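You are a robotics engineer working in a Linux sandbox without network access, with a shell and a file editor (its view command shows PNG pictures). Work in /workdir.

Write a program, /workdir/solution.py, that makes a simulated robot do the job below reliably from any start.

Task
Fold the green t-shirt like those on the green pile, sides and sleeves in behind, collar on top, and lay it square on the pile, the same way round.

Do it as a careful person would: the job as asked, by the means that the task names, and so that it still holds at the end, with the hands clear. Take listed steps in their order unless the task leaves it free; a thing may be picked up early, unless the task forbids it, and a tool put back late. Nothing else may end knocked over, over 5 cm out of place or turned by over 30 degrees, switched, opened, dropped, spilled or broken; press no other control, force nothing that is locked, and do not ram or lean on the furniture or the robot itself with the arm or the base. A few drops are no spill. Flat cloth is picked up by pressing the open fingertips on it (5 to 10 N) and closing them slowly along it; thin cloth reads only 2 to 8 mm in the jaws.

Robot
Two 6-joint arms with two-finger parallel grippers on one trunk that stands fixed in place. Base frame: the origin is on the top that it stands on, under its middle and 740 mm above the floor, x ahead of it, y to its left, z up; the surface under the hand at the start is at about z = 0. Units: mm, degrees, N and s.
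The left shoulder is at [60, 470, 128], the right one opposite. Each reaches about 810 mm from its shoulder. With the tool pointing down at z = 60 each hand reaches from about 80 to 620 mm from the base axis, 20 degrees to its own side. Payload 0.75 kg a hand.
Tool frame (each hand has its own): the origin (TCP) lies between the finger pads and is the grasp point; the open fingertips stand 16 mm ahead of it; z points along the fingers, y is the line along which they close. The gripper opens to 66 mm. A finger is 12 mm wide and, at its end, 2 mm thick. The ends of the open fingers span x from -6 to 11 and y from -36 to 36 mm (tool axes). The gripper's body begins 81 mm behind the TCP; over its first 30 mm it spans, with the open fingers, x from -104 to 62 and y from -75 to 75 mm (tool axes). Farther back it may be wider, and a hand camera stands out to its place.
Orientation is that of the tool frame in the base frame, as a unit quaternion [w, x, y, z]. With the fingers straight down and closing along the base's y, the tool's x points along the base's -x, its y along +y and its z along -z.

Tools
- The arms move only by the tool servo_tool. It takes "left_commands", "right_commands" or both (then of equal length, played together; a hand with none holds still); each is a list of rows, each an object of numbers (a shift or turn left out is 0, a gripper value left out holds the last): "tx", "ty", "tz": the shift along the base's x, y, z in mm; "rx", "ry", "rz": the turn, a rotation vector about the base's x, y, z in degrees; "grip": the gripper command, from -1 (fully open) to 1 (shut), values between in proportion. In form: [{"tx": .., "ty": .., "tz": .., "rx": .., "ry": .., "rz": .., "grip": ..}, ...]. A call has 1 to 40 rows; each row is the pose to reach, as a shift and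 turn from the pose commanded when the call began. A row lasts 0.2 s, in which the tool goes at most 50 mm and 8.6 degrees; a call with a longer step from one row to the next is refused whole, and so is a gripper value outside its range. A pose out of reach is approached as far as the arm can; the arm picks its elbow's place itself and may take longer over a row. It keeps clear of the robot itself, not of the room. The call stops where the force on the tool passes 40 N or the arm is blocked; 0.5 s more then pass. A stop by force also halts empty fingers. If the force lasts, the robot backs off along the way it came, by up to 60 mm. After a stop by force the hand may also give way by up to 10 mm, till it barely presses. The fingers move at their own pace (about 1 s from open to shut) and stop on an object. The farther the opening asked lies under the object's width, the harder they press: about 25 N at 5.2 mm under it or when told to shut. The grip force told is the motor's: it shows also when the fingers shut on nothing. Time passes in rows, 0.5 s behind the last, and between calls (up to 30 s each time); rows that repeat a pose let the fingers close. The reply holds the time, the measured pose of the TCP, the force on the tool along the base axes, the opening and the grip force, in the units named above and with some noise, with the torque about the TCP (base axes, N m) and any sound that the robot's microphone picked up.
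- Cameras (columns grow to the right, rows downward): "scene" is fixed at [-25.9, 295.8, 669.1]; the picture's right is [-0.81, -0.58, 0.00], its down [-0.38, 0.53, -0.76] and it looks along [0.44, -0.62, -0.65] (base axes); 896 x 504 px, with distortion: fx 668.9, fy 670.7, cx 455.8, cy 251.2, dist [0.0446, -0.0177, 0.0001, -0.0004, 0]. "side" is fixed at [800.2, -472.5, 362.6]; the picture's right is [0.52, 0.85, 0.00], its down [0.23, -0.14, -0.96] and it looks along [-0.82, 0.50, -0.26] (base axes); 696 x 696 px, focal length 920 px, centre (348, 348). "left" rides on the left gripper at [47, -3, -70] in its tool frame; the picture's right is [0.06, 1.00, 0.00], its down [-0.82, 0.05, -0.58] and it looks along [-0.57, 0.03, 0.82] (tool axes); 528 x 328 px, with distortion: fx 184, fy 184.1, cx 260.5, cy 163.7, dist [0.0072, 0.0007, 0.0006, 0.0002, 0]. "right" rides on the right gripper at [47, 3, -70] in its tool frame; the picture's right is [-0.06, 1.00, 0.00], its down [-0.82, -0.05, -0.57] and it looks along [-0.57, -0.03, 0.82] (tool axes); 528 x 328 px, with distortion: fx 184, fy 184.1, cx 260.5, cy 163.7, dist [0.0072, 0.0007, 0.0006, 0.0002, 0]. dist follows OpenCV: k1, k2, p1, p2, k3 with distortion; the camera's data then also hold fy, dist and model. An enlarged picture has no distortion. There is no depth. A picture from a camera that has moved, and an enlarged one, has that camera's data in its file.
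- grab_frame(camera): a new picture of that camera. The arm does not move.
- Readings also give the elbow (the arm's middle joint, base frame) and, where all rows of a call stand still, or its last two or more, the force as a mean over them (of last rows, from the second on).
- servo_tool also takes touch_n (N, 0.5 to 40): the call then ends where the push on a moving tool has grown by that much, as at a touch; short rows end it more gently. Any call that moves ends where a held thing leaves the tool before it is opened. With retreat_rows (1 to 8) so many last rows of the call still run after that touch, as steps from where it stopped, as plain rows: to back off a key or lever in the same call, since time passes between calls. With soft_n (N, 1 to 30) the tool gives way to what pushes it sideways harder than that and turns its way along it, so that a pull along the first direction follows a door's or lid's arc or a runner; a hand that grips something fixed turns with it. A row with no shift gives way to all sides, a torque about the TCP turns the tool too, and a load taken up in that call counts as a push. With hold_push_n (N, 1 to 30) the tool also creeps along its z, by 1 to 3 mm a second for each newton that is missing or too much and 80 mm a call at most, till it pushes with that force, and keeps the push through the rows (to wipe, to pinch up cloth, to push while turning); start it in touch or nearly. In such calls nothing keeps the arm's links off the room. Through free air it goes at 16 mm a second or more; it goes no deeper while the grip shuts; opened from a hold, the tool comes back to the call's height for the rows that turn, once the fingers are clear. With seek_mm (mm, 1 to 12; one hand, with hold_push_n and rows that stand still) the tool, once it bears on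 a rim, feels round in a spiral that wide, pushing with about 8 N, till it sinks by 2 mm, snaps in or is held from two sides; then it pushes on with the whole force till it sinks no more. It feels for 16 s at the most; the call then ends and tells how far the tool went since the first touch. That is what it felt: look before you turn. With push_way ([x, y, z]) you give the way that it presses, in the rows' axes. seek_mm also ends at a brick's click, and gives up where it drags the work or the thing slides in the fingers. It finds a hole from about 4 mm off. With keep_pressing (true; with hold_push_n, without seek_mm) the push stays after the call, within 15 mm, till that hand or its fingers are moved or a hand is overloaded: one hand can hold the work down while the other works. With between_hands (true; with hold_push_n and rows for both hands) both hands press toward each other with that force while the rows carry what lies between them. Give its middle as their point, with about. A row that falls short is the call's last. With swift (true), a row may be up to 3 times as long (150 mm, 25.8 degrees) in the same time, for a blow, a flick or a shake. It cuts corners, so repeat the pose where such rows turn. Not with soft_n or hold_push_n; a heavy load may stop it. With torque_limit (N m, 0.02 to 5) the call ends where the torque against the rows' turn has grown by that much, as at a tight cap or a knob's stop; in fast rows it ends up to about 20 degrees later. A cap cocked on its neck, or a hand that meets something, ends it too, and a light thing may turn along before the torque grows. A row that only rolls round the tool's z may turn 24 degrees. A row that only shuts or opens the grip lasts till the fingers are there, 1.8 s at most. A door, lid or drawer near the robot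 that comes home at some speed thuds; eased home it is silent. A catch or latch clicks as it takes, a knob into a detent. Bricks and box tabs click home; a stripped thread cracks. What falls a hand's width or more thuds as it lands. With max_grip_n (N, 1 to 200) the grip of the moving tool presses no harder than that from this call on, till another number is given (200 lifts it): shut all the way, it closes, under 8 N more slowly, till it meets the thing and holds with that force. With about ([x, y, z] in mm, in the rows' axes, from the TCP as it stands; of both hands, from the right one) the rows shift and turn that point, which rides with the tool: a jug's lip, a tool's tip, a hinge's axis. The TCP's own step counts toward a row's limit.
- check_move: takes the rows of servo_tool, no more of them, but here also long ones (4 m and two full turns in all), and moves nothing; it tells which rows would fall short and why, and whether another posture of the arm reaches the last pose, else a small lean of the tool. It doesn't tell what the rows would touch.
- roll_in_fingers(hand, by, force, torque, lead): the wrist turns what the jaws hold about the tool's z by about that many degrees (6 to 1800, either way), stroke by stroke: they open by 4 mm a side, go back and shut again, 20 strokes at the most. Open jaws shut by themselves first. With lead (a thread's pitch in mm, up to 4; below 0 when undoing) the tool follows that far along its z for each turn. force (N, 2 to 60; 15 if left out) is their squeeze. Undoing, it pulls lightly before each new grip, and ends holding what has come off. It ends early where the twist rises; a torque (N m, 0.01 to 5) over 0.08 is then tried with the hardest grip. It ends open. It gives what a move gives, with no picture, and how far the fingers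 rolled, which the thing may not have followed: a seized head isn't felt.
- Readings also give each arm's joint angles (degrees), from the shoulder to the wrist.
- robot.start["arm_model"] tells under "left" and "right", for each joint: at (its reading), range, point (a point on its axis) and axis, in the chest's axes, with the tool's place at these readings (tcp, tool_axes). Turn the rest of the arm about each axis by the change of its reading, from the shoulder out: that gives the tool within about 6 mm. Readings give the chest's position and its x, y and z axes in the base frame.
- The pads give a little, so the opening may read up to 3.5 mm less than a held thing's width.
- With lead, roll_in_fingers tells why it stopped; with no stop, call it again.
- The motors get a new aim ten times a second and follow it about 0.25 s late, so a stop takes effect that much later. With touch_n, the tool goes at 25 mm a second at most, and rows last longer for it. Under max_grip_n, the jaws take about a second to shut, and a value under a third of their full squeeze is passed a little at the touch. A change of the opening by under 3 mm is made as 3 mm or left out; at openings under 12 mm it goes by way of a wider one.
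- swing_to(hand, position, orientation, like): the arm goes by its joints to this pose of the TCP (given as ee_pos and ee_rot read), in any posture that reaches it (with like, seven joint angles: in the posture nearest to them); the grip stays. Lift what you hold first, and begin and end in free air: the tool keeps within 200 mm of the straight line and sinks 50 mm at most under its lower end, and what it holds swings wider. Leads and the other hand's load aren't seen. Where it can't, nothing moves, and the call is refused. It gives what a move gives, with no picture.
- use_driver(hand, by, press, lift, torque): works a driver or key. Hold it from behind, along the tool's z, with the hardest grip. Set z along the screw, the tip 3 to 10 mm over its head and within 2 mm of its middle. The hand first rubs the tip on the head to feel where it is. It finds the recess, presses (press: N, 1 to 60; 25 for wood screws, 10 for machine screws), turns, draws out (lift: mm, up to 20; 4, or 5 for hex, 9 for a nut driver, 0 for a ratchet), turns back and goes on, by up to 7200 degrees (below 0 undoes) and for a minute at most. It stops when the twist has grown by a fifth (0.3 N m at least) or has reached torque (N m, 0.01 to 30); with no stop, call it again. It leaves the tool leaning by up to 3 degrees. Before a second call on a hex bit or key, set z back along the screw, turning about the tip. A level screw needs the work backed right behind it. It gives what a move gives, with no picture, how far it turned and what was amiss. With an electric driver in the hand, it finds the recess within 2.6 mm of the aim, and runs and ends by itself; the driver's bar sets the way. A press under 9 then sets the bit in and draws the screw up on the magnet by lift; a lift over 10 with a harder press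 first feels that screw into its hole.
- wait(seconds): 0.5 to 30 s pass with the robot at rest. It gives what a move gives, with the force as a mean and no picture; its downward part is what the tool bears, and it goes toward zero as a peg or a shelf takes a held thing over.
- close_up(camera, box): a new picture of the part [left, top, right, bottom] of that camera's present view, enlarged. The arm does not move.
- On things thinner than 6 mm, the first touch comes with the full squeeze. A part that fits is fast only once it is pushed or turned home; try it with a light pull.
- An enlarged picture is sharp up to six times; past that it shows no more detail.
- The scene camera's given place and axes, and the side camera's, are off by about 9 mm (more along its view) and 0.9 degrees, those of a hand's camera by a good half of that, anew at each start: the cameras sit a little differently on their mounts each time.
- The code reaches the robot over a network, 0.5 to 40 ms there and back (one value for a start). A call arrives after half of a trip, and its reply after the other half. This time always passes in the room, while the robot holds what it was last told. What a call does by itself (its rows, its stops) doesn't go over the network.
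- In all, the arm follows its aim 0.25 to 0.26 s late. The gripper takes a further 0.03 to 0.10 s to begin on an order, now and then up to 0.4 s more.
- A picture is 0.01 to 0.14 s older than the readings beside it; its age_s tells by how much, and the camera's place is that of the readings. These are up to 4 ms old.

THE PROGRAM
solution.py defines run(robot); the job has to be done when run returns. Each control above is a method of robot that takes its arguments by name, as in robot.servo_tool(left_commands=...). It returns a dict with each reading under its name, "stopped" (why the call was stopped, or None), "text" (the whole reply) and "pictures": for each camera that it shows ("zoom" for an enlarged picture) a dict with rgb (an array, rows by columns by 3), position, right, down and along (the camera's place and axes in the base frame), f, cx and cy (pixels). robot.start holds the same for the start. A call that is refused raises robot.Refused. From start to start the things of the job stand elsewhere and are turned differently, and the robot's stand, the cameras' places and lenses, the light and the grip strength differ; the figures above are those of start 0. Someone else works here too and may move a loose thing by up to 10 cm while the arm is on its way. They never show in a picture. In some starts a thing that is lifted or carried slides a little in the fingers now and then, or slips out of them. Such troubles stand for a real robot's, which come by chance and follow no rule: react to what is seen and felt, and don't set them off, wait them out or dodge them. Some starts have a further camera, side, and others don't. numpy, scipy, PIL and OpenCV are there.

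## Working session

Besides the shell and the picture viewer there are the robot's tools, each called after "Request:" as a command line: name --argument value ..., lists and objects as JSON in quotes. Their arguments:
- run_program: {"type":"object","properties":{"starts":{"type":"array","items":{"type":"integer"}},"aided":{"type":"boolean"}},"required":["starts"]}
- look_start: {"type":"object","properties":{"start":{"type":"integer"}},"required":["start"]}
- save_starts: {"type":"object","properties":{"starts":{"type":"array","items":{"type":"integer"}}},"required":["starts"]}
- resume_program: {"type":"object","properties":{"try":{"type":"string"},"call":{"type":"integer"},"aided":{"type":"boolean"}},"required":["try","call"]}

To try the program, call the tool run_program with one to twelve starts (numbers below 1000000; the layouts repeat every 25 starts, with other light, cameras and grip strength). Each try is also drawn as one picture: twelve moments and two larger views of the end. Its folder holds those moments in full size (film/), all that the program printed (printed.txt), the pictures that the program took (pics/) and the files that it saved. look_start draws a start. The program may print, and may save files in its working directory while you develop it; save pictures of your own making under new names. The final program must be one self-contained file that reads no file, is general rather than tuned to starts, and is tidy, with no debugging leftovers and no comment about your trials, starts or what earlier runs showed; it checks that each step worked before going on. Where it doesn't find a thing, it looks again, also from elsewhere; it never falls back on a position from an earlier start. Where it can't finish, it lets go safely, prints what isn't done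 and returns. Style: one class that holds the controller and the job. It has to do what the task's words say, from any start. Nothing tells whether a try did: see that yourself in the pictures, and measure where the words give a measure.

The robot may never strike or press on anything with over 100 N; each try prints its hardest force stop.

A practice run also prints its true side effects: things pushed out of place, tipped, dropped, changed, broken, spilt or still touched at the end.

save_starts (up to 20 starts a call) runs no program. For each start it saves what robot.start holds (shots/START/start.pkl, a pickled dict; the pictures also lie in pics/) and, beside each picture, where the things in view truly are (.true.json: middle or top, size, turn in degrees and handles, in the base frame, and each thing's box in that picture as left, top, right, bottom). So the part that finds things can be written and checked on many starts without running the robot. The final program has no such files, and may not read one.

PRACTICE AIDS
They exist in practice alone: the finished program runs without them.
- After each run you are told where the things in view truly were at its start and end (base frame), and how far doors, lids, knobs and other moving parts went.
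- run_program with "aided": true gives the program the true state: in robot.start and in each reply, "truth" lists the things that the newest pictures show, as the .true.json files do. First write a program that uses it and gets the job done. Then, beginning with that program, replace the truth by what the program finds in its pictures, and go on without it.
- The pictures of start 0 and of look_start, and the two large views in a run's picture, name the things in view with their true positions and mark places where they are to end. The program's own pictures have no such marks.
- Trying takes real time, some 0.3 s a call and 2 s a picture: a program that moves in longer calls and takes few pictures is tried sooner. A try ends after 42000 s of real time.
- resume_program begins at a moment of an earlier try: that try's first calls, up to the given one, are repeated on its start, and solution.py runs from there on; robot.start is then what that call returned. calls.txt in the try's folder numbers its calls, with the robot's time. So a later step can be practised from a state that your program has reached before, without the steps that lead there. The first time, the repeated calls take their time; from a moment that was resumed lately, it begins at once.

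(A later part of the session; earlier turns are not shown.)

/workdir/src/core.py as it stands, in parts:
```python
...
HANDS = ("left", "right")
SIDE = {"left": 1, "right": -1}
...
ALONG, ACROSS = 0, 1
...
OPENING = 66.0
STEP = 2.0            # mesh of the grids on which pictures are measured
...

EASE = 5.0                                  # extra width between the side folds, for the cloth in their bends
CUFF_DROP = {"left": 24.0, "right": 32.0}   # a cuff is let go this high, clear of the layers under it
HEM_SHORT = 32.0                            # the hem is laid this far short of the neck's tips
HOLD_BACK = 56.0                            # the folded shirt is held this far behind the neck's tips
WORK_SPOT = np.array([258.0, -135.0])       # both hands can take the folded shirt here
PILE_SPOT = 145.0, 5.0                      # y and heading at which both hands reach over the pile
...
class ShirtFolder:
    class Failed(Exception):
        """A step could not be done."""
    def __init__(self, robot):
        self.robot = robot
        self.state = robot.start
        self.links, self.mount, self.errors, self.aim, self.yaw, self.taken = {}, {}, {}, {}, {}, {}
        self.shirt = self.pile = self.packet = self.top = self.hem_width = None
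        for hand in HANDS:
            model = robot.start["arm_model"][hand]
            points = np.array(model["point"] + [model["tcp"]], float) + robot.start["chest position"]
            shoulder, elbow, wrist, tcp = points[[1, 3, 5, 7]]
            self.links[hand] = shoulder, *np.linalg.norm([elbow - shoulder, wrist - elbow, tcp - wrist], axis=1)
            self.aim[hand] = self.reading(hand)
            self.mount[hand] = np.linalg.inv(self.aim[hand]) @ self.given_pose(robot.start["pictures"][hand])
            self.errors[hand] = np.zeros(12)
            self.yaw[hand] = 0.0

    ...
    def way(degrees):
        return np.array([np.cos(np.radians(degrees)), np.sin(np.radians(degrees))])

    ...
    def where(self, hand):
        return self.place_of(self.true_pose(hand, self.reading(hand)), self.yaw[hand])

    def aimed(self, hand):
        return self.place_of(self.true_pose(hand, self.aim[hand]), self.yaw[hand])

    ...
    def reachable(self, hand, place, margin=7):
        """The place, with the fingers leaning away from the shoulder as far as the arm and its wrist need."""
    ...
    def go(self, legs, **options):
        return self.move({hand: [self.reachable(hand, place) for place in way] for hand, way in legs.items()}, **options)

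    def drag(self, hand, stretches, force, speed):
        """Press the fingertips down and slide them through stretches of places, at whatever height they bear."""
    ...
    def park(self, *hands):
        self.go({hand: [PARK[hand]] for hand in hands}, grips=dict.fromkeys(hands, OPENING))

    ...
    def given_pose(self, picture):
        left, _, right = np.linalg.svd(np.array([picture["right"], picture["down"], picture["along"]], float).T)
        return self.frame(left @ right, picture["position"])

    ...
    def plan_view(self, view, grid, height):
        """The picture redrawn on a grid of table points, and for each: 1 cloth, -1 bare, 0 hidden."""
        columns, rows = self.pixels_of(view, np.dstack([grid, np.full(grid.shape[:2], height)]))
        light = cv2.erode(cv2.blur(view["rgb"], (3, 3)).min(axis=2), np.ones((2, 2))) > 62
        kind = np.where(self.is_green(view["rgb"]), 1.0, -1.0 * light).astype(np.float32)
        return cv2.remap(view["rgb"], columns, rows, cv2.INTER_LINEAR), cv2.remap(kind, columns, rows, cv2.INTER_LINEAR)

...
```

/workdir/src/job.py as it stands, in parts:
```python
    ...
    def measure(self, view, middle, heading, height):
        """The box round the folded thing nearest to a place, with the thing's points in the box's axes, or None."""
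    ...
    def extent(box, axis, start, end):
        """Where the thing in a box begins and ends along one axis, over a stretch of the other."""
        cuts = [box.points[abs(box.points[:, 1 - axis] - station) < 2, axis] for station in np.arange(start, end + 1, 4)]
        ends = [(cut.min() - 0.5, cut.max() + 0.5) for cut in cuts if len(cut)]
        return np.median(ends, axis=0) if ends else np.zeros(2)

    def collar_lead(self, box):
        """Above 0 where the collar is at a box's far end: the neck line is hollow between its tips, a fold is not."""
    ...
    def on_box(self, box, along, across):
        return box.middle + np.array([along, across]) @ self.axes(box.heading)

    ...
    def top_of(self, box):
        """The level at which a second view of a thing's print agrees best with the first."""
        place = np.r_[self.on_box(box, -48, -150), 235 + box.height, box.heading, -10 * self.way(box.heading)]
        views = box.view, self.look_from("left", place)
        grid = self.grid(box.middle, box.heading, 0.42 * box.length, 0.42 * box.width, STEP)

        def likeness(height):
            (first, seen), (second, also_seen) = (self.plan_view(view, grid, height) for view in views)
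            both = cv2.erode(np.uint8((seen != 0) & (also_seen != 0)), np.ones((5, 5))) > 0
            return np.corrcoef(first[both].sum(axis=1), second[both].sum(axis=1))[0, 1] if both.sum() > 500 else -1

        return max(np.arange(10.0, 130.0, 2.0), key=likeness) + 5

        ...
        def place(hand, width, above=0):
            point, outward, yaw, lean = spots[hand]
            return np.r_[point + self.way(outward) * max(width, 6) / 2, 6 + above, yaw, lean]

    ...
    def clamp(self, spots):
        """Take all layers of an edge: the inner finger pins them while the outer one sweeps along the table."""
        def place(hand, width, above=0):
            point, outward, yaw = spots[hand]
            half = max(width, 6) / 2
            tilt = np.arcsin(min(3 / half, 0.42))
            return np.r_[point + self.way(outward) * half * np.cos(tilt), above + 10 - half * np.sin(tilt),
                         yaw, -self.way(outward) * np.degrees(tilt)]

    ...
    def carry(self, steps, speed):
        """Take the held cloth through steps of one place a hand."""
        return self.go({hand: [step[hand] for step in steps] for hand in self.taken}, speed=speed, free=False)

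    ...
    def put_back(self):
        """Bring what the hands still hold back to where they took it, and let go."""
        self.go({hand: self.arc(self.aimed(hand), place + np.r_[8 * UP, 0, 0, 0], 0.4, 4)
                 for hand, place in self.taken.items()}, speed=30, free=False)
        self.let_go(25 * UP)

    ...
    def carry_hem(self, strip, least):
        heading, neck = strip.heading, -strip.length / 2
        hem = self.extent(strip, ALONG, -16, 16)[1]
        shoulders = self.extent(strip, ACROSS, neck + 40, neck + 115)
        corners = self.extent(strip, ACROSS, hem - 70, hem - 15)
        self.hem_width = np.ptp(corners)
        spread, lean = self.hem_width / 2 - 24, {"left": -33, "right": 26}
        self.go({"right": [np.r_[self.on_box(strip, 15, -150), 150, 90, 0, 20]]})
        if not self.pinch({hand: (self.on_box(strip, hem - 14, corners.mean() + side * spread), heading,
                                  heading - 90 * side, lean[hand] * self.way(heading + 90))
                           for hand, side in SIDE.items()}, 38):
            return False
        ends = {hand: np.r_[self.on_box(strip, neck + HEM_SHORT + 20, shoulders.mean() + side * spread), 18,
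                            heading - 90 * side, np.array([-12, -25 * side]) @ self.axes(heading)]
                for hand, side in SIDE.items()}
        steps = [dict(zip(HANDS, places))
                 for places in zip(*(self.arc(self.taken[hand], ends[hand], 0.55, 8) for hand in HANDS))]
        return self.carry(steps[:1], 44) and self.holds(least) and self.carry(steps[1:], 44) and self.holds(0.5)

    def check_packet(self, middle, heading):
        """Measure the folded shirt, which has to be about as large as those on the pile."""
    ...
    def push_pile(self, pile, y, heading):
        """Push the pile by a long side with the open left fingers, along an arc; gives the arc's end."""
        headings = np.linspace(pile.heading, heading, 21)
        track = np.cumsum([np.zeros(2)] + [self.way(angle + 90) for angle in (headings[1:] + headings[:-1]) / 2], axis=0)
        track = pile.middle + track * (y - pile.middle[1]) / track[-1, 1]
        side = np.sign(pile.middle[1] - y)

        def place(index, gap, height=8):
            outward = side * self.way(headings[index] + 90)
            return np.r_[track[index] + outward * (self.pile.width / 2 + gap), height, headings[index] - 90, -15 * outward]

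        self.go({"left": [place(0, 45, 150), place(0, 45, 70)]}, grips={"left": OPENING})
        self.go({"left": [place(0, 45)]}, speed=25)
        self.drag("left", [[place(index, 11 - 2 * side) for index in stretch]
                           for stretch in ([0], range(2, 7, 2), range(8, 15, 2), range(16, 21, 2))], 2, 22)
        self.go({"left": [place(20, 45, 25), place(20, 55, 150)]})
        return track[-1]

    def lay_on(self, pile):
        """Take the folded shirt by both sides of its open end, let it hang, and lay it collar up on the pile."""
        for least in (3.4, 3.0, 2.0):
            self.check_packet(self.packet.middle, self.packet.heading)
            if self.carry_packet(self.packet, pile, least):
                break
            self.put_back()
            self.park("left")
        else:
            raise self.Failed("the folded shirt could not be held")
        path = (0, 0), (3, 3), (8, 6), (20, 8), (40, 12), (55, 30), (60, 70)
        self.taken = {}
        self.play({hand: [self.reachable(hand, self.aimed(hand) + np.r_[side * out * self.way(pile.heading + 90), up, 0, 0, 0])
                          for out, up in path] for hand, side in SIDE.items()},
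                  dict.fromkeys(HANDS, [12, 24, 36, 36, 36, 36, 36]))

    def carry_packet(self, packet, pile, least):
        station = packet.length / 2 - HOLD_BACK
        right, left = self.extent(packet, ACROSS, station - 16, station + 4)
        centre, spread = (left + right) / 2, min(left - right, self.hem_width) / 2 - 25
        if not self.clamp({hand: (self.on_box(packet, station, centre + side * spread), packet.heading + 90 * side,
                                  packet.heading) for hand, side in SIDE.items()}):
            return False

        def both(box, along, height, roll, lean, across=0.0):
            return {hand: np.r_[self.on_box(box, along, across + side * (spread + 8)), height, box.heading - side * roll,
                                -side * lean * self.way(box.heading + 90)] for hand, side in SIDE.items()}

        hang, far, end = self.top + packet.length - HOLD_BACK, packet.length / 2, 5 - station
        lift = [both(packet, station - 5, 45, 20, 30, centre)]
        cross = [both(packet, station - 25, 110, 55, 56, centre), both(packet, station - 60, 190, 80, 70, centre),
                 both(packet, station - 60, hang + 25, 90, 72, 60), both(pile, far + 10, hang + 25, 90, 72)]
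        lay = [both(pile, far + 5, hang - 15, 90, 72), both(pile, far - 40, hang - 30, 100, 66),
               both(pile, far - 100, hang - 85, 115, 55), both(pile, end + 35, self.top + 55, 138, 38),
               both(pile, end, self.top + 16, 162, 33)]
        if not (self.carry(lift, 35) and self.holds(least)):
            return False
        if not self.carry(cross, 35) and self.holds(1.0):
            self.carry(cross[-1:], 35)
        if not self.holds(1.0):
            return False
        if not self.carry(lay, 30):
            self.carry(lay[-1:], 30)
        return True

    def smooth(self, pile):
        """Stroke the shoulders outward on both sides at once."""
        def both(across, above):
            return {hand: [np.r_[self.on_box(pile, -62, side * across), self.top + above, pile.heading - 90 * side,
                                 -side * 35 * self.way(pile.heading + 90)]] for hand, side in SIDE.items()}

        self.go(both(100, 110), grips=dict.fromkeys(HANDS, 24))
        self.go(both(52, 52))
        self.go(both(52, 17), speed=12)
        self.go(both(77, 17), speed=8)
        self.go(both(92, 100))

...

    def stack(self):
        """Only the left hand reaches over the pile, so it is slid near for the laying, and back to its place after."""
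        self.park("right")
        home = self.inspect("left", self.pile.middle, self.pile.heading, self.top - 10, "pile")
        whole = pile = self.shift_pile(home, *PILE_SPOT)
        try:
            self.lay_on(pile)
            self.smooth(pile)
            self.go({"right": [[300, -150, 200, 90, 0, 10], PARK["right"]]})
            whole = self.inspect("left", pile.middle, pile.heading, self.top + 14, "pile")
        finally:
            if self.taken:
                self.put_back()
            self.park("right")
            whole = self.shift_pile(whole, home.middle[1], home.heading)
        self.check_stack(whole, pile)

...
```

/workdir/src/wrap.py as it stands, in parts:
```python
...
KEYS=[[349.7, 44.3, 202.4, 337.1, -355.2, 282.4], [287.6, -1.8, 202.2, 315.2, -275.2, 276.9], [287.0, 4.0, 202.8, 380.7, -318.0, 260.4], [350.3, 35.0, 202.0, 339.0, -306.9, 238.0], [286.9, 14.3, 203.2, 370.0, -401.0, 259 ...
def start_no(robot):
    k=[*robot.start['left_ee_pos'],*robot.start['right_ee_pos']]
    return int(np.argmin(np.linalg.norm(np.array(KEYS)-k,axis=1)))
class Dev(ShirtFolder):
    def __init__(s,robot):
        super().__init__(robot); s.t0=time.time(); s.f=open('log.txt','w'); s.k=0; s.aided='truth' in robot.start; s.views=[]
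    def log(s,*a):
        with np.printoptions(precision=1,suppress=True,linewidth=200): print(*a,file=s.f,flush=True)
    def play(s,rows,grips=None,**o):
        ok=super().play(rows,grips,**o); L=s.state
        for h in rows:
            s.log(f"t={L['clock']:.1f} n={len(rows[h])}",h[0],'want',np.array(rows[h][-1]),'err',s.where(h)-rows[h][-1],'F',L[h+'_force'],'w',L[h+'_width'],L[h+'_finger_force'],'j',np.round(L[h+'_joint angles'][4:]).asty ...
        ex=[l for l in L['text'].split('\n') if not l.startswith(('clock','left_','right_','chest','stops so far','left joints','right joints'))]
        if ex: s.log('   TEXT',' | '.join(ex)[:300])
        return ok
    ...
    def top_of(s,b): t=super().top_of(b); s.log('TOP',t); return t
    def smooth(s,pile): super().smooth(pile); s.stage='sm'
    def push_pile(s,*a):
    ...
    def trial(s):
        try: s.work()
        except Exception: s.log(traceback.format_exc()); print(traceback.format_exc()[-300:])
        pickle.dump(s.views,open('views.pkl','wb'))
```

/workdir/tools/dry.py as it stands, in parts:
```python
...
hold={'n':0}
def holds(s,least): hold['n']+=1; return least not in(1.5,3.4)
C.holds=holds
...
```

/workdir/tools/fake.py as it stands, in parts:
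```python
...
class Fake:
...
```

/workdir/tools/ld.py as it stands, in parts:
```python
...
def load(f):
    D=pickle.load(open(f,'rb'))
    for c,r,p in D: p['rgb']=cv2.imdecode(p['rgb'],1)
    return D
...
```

View /tmp/c.png

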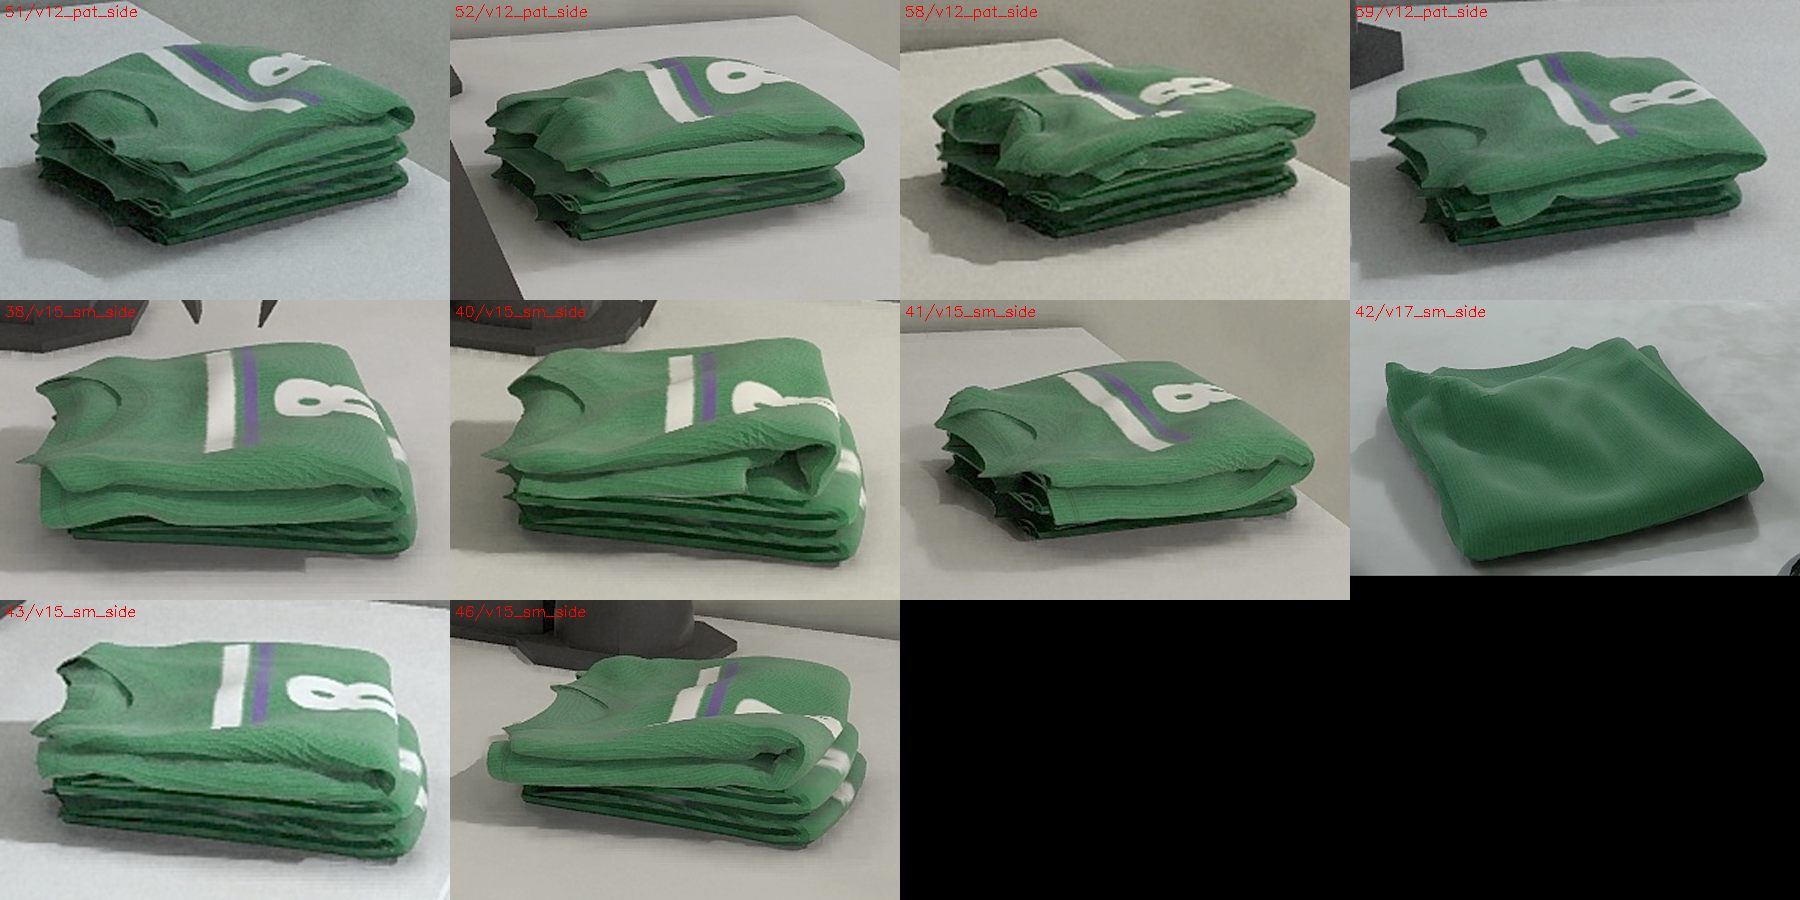

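```bash
cd /workdir; cat > /tmp/lv.py <<'E'
import pickle,sys,glob,re,numpy as np
exec(open('/workdir/src/core.py').read()+open('/workdir/src/job.py').read())
sys.path.insert(0,'/workdir/tools'); from fake import Fake
np.set_printoptions(precision=2,suppress=True,linewidth=220)
ims=[]
for d in sorted(glob.glob(f'/workdir/runs/017_start*')):
    V=pickle.load(open(d+'/views.pkl','rb')); n=int(d.split('start')[-1])
    s=ShirtFolder(Fake(0)); s.pile=1
    k=[i for i in range(10,16) if V[i][0]['hand']=='left' and V[i+1][0]['hand']=='right'][0]-1
    for tag,(a,b) in (('first',(V[k-1],V[k])),('last',(V[-2],V[-1]))):
        v,e,t=a; s.errors=dict(e); s.mount={'left':np.linalg.inv(v['tool'])@s.given_pose(v)}
        P=[q for q in t if q['name'].startswith('folded')]
        if not P: continue
        box=s.measure(v,np.array(P[0]['centre'][:2]),P[0]['yaw']-90,32 if tag=='first' else 56)
        if box is None: continue
        grid=s.grid(box.middle,box.heading,.42*box.length,.42*box.width,2.)
        c=[]
        for h in np.arange(10,130,2.):
            (f,sn),(g,sn2)=(s.plan_view(w[0],grid,h) for w in(a,b)); both=cv2.erode(np.uint8((sn!=0)&(sn2!=0)),np.ones((5,5)))>0
            c.append(np.corrcoef(f[both].sum(1),g[both].sum(1))[0,1] if both.sum()>500 else -1)
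        c=np.array(c); i=c.argmax(); far=np.abs(np.arange(len(c))-i)>6
        print(n,tag,10+2*i,round(c[i],2),'next',round(c[far].max(),2),'fill',round(len(box.points)*4/box.length/box.width,2),end=' | ')
        if n in(60,53): ims.append(np.hstack([a[0]['rgb'],b[0]['rgb']]))
    print()
cv2.imwrite('/tmp/a.png',np.vstack(ims[2:])[...,::-1])
E
python /tmp/lv.py
```

```text
50 first 26 0.71 next 0.26 fill 0.6 | 50 last 64 0.98 next 0.98 fill 0.73 | 
51 first 10 -1 next -1 fill 0.58 | 51 last 66 0.98 next 0.97 fill 0.73 | 
52 first 50 0.87 next 0.87 fill 0.6 | 52 last 76 0.9 next 0.82 fill 0.72 | 
53 first 28 0.92 next 0.6 fill 0.6 | 53 last 64 0.99 next 0.96 fill 0.74 | 
54 first 68 0.76 next 0.73 fill 0.59 | 54 last 64 0.96 next 0.92 fill 0.72 | 
55 first 74 0.69 next 0.64 fill 0.61 | 55 last 66 0.97 next 0.93 fill 0.74 | 
56 first 34 0.96 next 0.7 fill 0.61 | 56 last 36 1.0 next 0.99 fill 0.74 | 
57 first 42 0.91 next 0.71 fill 0.59 | 57 last 66 0.99 next 0.94 fill 0.75 | 
58 first 36 0.99 next 0.73 fill 0.61 | 58 last 66 0.99 next 0.92 fill 0.75 | 
59 first 56 0.8 next 0.75 fill 0.59 | 59 last 66 0.96 next 0.92 fill 0.76 | 
60 first 10 -1 next -1 fill 0.59 | 60 last 42 0.97 next 0.96 fill 0.74 | 
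61 first 40 0.93 next 0.81 fill 0.58 | 61 last 66 0.89 next 0.8 fill 0.87 | 
```

View /tmp/a.png

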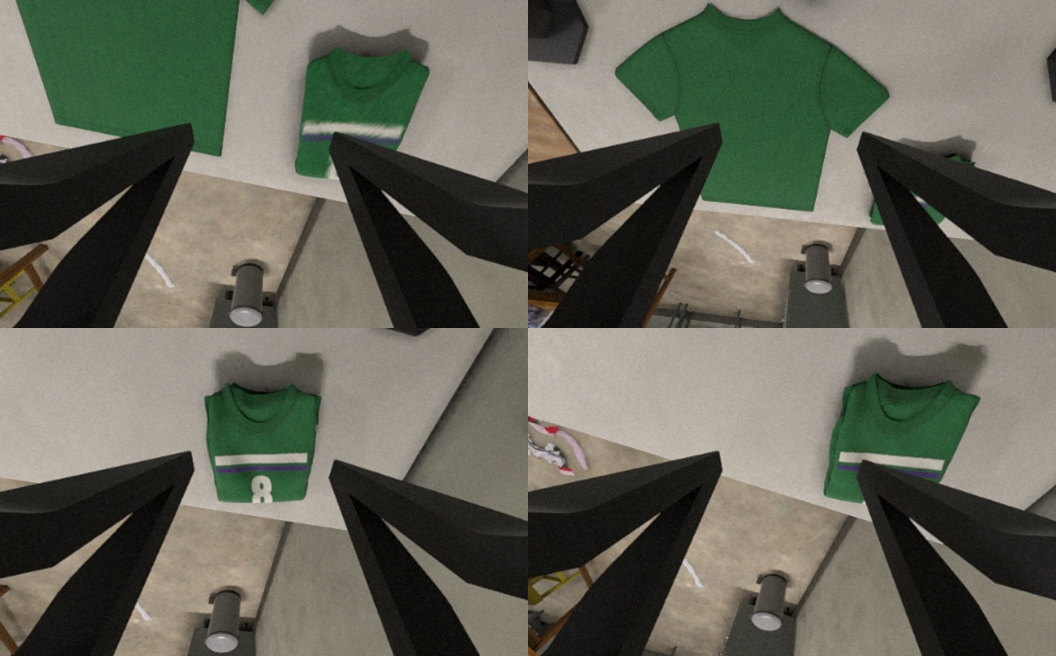

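```bash
cd /workdir; python - <<'E'
s=open('src/job.py').read()
def rep(a,b):
    global s
    assert s.count(a)==1,(s.count(a),a); s=s.replace(a,b)
rep("self.on_box(box, -48, -150), 235","self.on_box(box, 45, -80), 235")
a=s.index("        self.go({\"left\": [place(0, 45, 150)"); b=s.index("    def lay_on")
s=s[:a]+'''        stretches = [[place(index, 11 - 2 * side) for index in stretch]
                     for stretch in ([0], range(2, 7, 2), range(8, 15, 2), range(16, 21, 2))]
        self.go({"left": [place(0, 45, 150), place(0, 45, 70)]}, grips={"left": OPENING})
        self.go({"left": [place(0, 45)]}, speed=25)
        # Drawn toward the shoulder, the fingertips tend to climb the pile; pushed away, they would jam on the table.
        if side < 0:
            self.drag("left", stretches, 2, 22)
        else:
            all(self.go({"left": places}, speed=22) for places in stretches)
        here = self.where("left")
        back = -side * self.way(here[3])
        self.go({"left": [here + np.r_[out * back, up, 0, 0, 0] for out, up in ((30, 20), (42, 145))]})
        return track[-1]

'''+s[b:]
rep("def place(index, gap, height=8):","def place(index, gap, height=9):")
a=s.index("    def lay_on"); b=s.index("        def both(box, along, height, roll")
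s=s[:a]+'''    def lay_on(self, pile):
        """Take the folded shirt by both sides of its open end, let it hang, and lay it collar up on the pile."""
        for depth, least in ((23, 5.4), (27, 4.4), (31, 3.0)):
            self.check_packet(self.packet.middle, self.packet.heading)
            if self.carry_packet(self.packet, pile, depth, least):
                break
            self.put_back()
            self.park("left")
        else:
            raise self.Failed("the folded shirt could not be held")
        path = (0, 0), (3, 3), (8, 6), (20, 8), (40, 12), (55, 30), (60, 70)
        self.taken, left = {}, self.way(pile.heading + 90)
        self.play({hand: [self.reachable(hand, self.aimed(hand) + np.r_[side * out * left, up, 0, 0, 0])
                          for out, up in path] for hand, side in SIDE.items()},
                  dict.fromkeys(HANDS, [12, 24, 36, 36, 36, 36, 36]))

    def carry_packet(self, packet, pile, depth, least):
        station = packet.length / 2 - HOLD_BACK
        right, left = self.extent(packet, ACROSS, station - 16, station + 4)
        centre, half = (left + right) / 2, (left - right) / 2
        spread = half - np.clip(2 * half - self.narrowest, 0, 15) - depth
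        if not (self.clamp({hand: (self.on_box(packet, station, centre + side * spread), packet.heading + 90 * side,
                                   packet.heading) for hand, side in SIDE.items()}) and self.holds(least)):
            return False

'''+s[b:]
rep('''        lay = [both(pile, far + 5, hang - 15, 90, 72), both(pile, far - 40, hang - 30, 100, 66),
               both(pile, far - 100, hang - 85, 115, 55), both(pile, end + 35, self.top + 55, 138, 38),
               both(pile, end, self.top + 16, 162, 33)]
        if not (self.carry(lift, 35) and self.holds(least)):''','''        lay = [both(pile, far + 5, hang - 15, 90, 72, -2), both(pile, far - 40, hang - 30, 100, 66),
               both(pile, far - 100, hang - 85, 115, 55, 3), both(pile, end + 35, self.top + 55, 138, 38, 6),
               both(pile, end, self.top + 16, 162, 33, 6)]
        if not (self.carry(lift, 35) and self.holds(2.5)):''')
rep('''        self.hem_width = np.ptp(corners)
        spread, lean = self.hem_width / 2 - 24,''','''        self.narrowest = min(np.ptp(corners), np.ptp(shoulders))
        spread, lean = np.ptp(corners) / 2 - 24,''')
a=s.index("    def smooth"); b=s.index("    def stack")
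s=s[:a]+'''    def smooth(self, pile, along, inner):
        """Stroke across the top, outward on both sides at once."""
        def both(across, above):
            return {hand: [np.r_[self.on_box(pile, along, side * across), self.top + above, pile.heading - 90 * side,
                                 -side * 35 * self.way(pile.heading + 90)]] for hand, side in SIDE.items()}

        self.go(both(100, 110), grips=dict.fromkeys(HANDS, 24))
        self.go(both(inner, 58))
        self.go(both(inner, 17), speed=12)
        self.go(both(78, 17), speed=8)
        self.go(both(92, 105))

    def check_stack(self, whole, pile):
        """The stack has to look as the pile did: as much print on top, the collar at the same end, no larger."""
        green = [len(box.points) * STEP ** 2 / (box.length * box.width) for box in (whole, pile)]
        if abs(green[0] - green[1]) > 0.09 or self.collar_lead(whole) > 4:
            raise self.Failed("the shirt does not lie collar up on the pile")
        if whole.length > pile.length + 25 or whole.width > pile.width + 35:
            raise self.Failed("the shirt stands out over the pile's edges")

'''+s[b:]
rep("            self.smooth(pile)\n","            self.smooth(pile, -62, 52)\n            self.smooth(pile, *FOLD_STROKE)\n")
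open('src/job.py','w').write(s)
s=open('src/core.py').read()
rep("self.hem_width = None","self.narrowest = None")
rep("EASE = 5.0 ","EASE = 8.0 "); rep('{"left": 24.0, "right": 32.0}','{"left": 28.0, "right": 36.0}'); rep("HEM_SHORT = 32.0","HEM_SHORT = 24.0"); rep("HOLD_BACK = 56.0","HOLD_BACK = 48.0")
rep("WORK_SPOT =","FOLD_STROKE = 80, 45\nWORK_SPOT =")
open('src/core.py','w').write(s)
s=open('src/wrap.py').read()
rep("def smooth(s,pile): super().smooth(pile); s.stage='sm'","def smooth(s,*a): super().smooth(*a); s.stage='sm'")
rep("def start_no(robot):\n","def start_no(robot):\n    import os,re\n    m=re.search(r'start_?(\\d+)',os.getcwd()); print('cwd',os.getcwd())\n    if m: return int(m.group(1))\n")
open('src/wrap.py','w').write(s)
E
cat > exp/e15.py <<'E'
class V(Dev):
    fail=None
    def holds(s,least):
        ok=super().holds(least)
        if s.fail==least: s.fail=None; s.log('FORCED',least); return False
        if not ok: s.log('WEAK',least)
        return ok
def run(robot):
    global HEM_SHORT,FOLD_STROKE
    s=V(robot); var=start_no(robot)%12
    HEM_SHORT=[20,30][var%2]; FOLD_STROKE=[(78,50),(92,50),(85,28)][var%3]
    s.fail={6:1.5,7:5.4,8:2.5,9:1.5,10:5.4,11:0.5}.get(var)
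    s.log('VAR',var,HEM_SHORT,FOLD_STROKE,s.fail)
    s.trial()
E
cat src/core.py src/job.py src/wrap.py exp/e15.py > solution.py; sed -i 's/least not in(1.5,3.4)/least not in(1.5,5.4)/' tools/dry.py; python tools/dry.py; python tools/dry.py 250 380 25; grep -B3 -A8 "PILE pile" /tmp/dry/log.txt | cut -c1-90 | head -0; grep " l want" /tmp/dry/log.txt | tail -14 | cut -c1-80
for i in $(seq 0 24); do python - $i <<'E'
import sys,json,glob
f=glob.glob(f'/workdir/shots/{sys.argv[1]}/pics/*.true.json')
for g in f:
    d=json.load(open(g)); d=d if isinstance(d,list) else d.get('things',[])
    p=[t for t in d if t['name'].startswith('folded green')]
    if p: print(sys.argv[1],p[0]['centre'][:2],p[0]['yaw'],end='; '); break
E
done
```

```text
cwd /tmp/dry
The shirt lies folded on the pile.
cwd /tmp/dry
The shirt lies folded on the pile.
t=0.0 n=4 l want [386.3 201.6  59.  -85.    3.1 -34.9] err [ 0. -0.  0.  0.  0. 
t=0.0 n=4 l want [383.9 229.5  59.  -85.    3.1 -34.9] err [ 0. -0. -0.  0.  0. 
t=0.0 n=3 l want [382.7 243.4 147.  -85.    3.1 -34.9] err [ 0. -0.  0.  0.  0. 
t=0.0 n=13 l want [265.2 140.8 291.    5.  -10.   -0.9] err [-0.  0.  0.  0.  0.
t=0.0 n=14 l want [324.6  12.   70.  -85.   -0.8  14.1] err [ 0. -0. -0.  0.  0.
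t=0.0 n=3 l want [324.6  12.    9.  -85.   -1.3  14.9] err [ 0.  0. -0.  0.  0. 
t=0.0 n=5 l want [324.6  12.    9.  -85.   -1.3  14.9] err [ 0.  0. -0.  0.  0. 
t=0.0 n=2 l want [321.8  43.9   9.  -85.   -1.3  14.9] err [ 0.  0.  0.  0.  0. 
t=0.0 n=6 l want [322.1 118.    9.  -79.   -2.9  14.7] err [ 0.  0.  0.  0. -0. 
t=0.0 n=8 l want [310.5 216.    9.  -71.   -4.9  14.2] err [-0.  0. -0.  0.  0. 
t=0.0 n=6 l want [292.9 288.    9.  -65.   -6.3  13.6] err [-0.  0. -0.  0.  0. 
t=0.0 n=4 l want [310.6 249.9 154.  -65.   -6.3  13.6] err [ 0. -0. -0.  0.  0. 
t=0.0 n=12 l want [206.5 359.7 291.   25.   -9.1  -4.2] err [-0. -0.  0.  0.  0.
t=0.0 n=6 l want [300. 400. 280. -20.   0.   0.] err [-0.  0.  0.  0.  0.  0.] F
0 [387.0, 282.0] 80.0; 1 [374.0, 284.0] 107.0; 2 [247.0, 269.0] 85.0; 3 [350.0, 247.0] 94.0; 4 [359.0, 368.0] 90.0; 5 [359.0, 378.0] 93.0; 6 [317.0, 309.0] 115.0; 7 [357.0, 386.0] 81.0; 8 [349.0, 352.0] 113.0; 9 [271.0, 291.0] 74.0; 10 [384.0, 286.0] 98.0; 11 [305.0, 344.0] 92.0; 12 [388.0, 244.0] 103.0; 13 [296.0, 381.0] 72.0; 14 [314.0, 266.0] 88.0; 15 [287.0, 329.0] 74.0; 16 [376.0, 331.0] 108.0; 17 [360.0, 307.0] 96.0; 18 [400.0, 289.0] 96.0; 19 [350.0, 352.0] 58.0; 20 [320.0, 260.0] 87.0; 21 [261.0, 280.0] 80.0; 22 [338.0, 300.0] 92.0; 23 [325.0, 319.0] 75.0; 24 [381.0, 242.0] 80.0; 
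```

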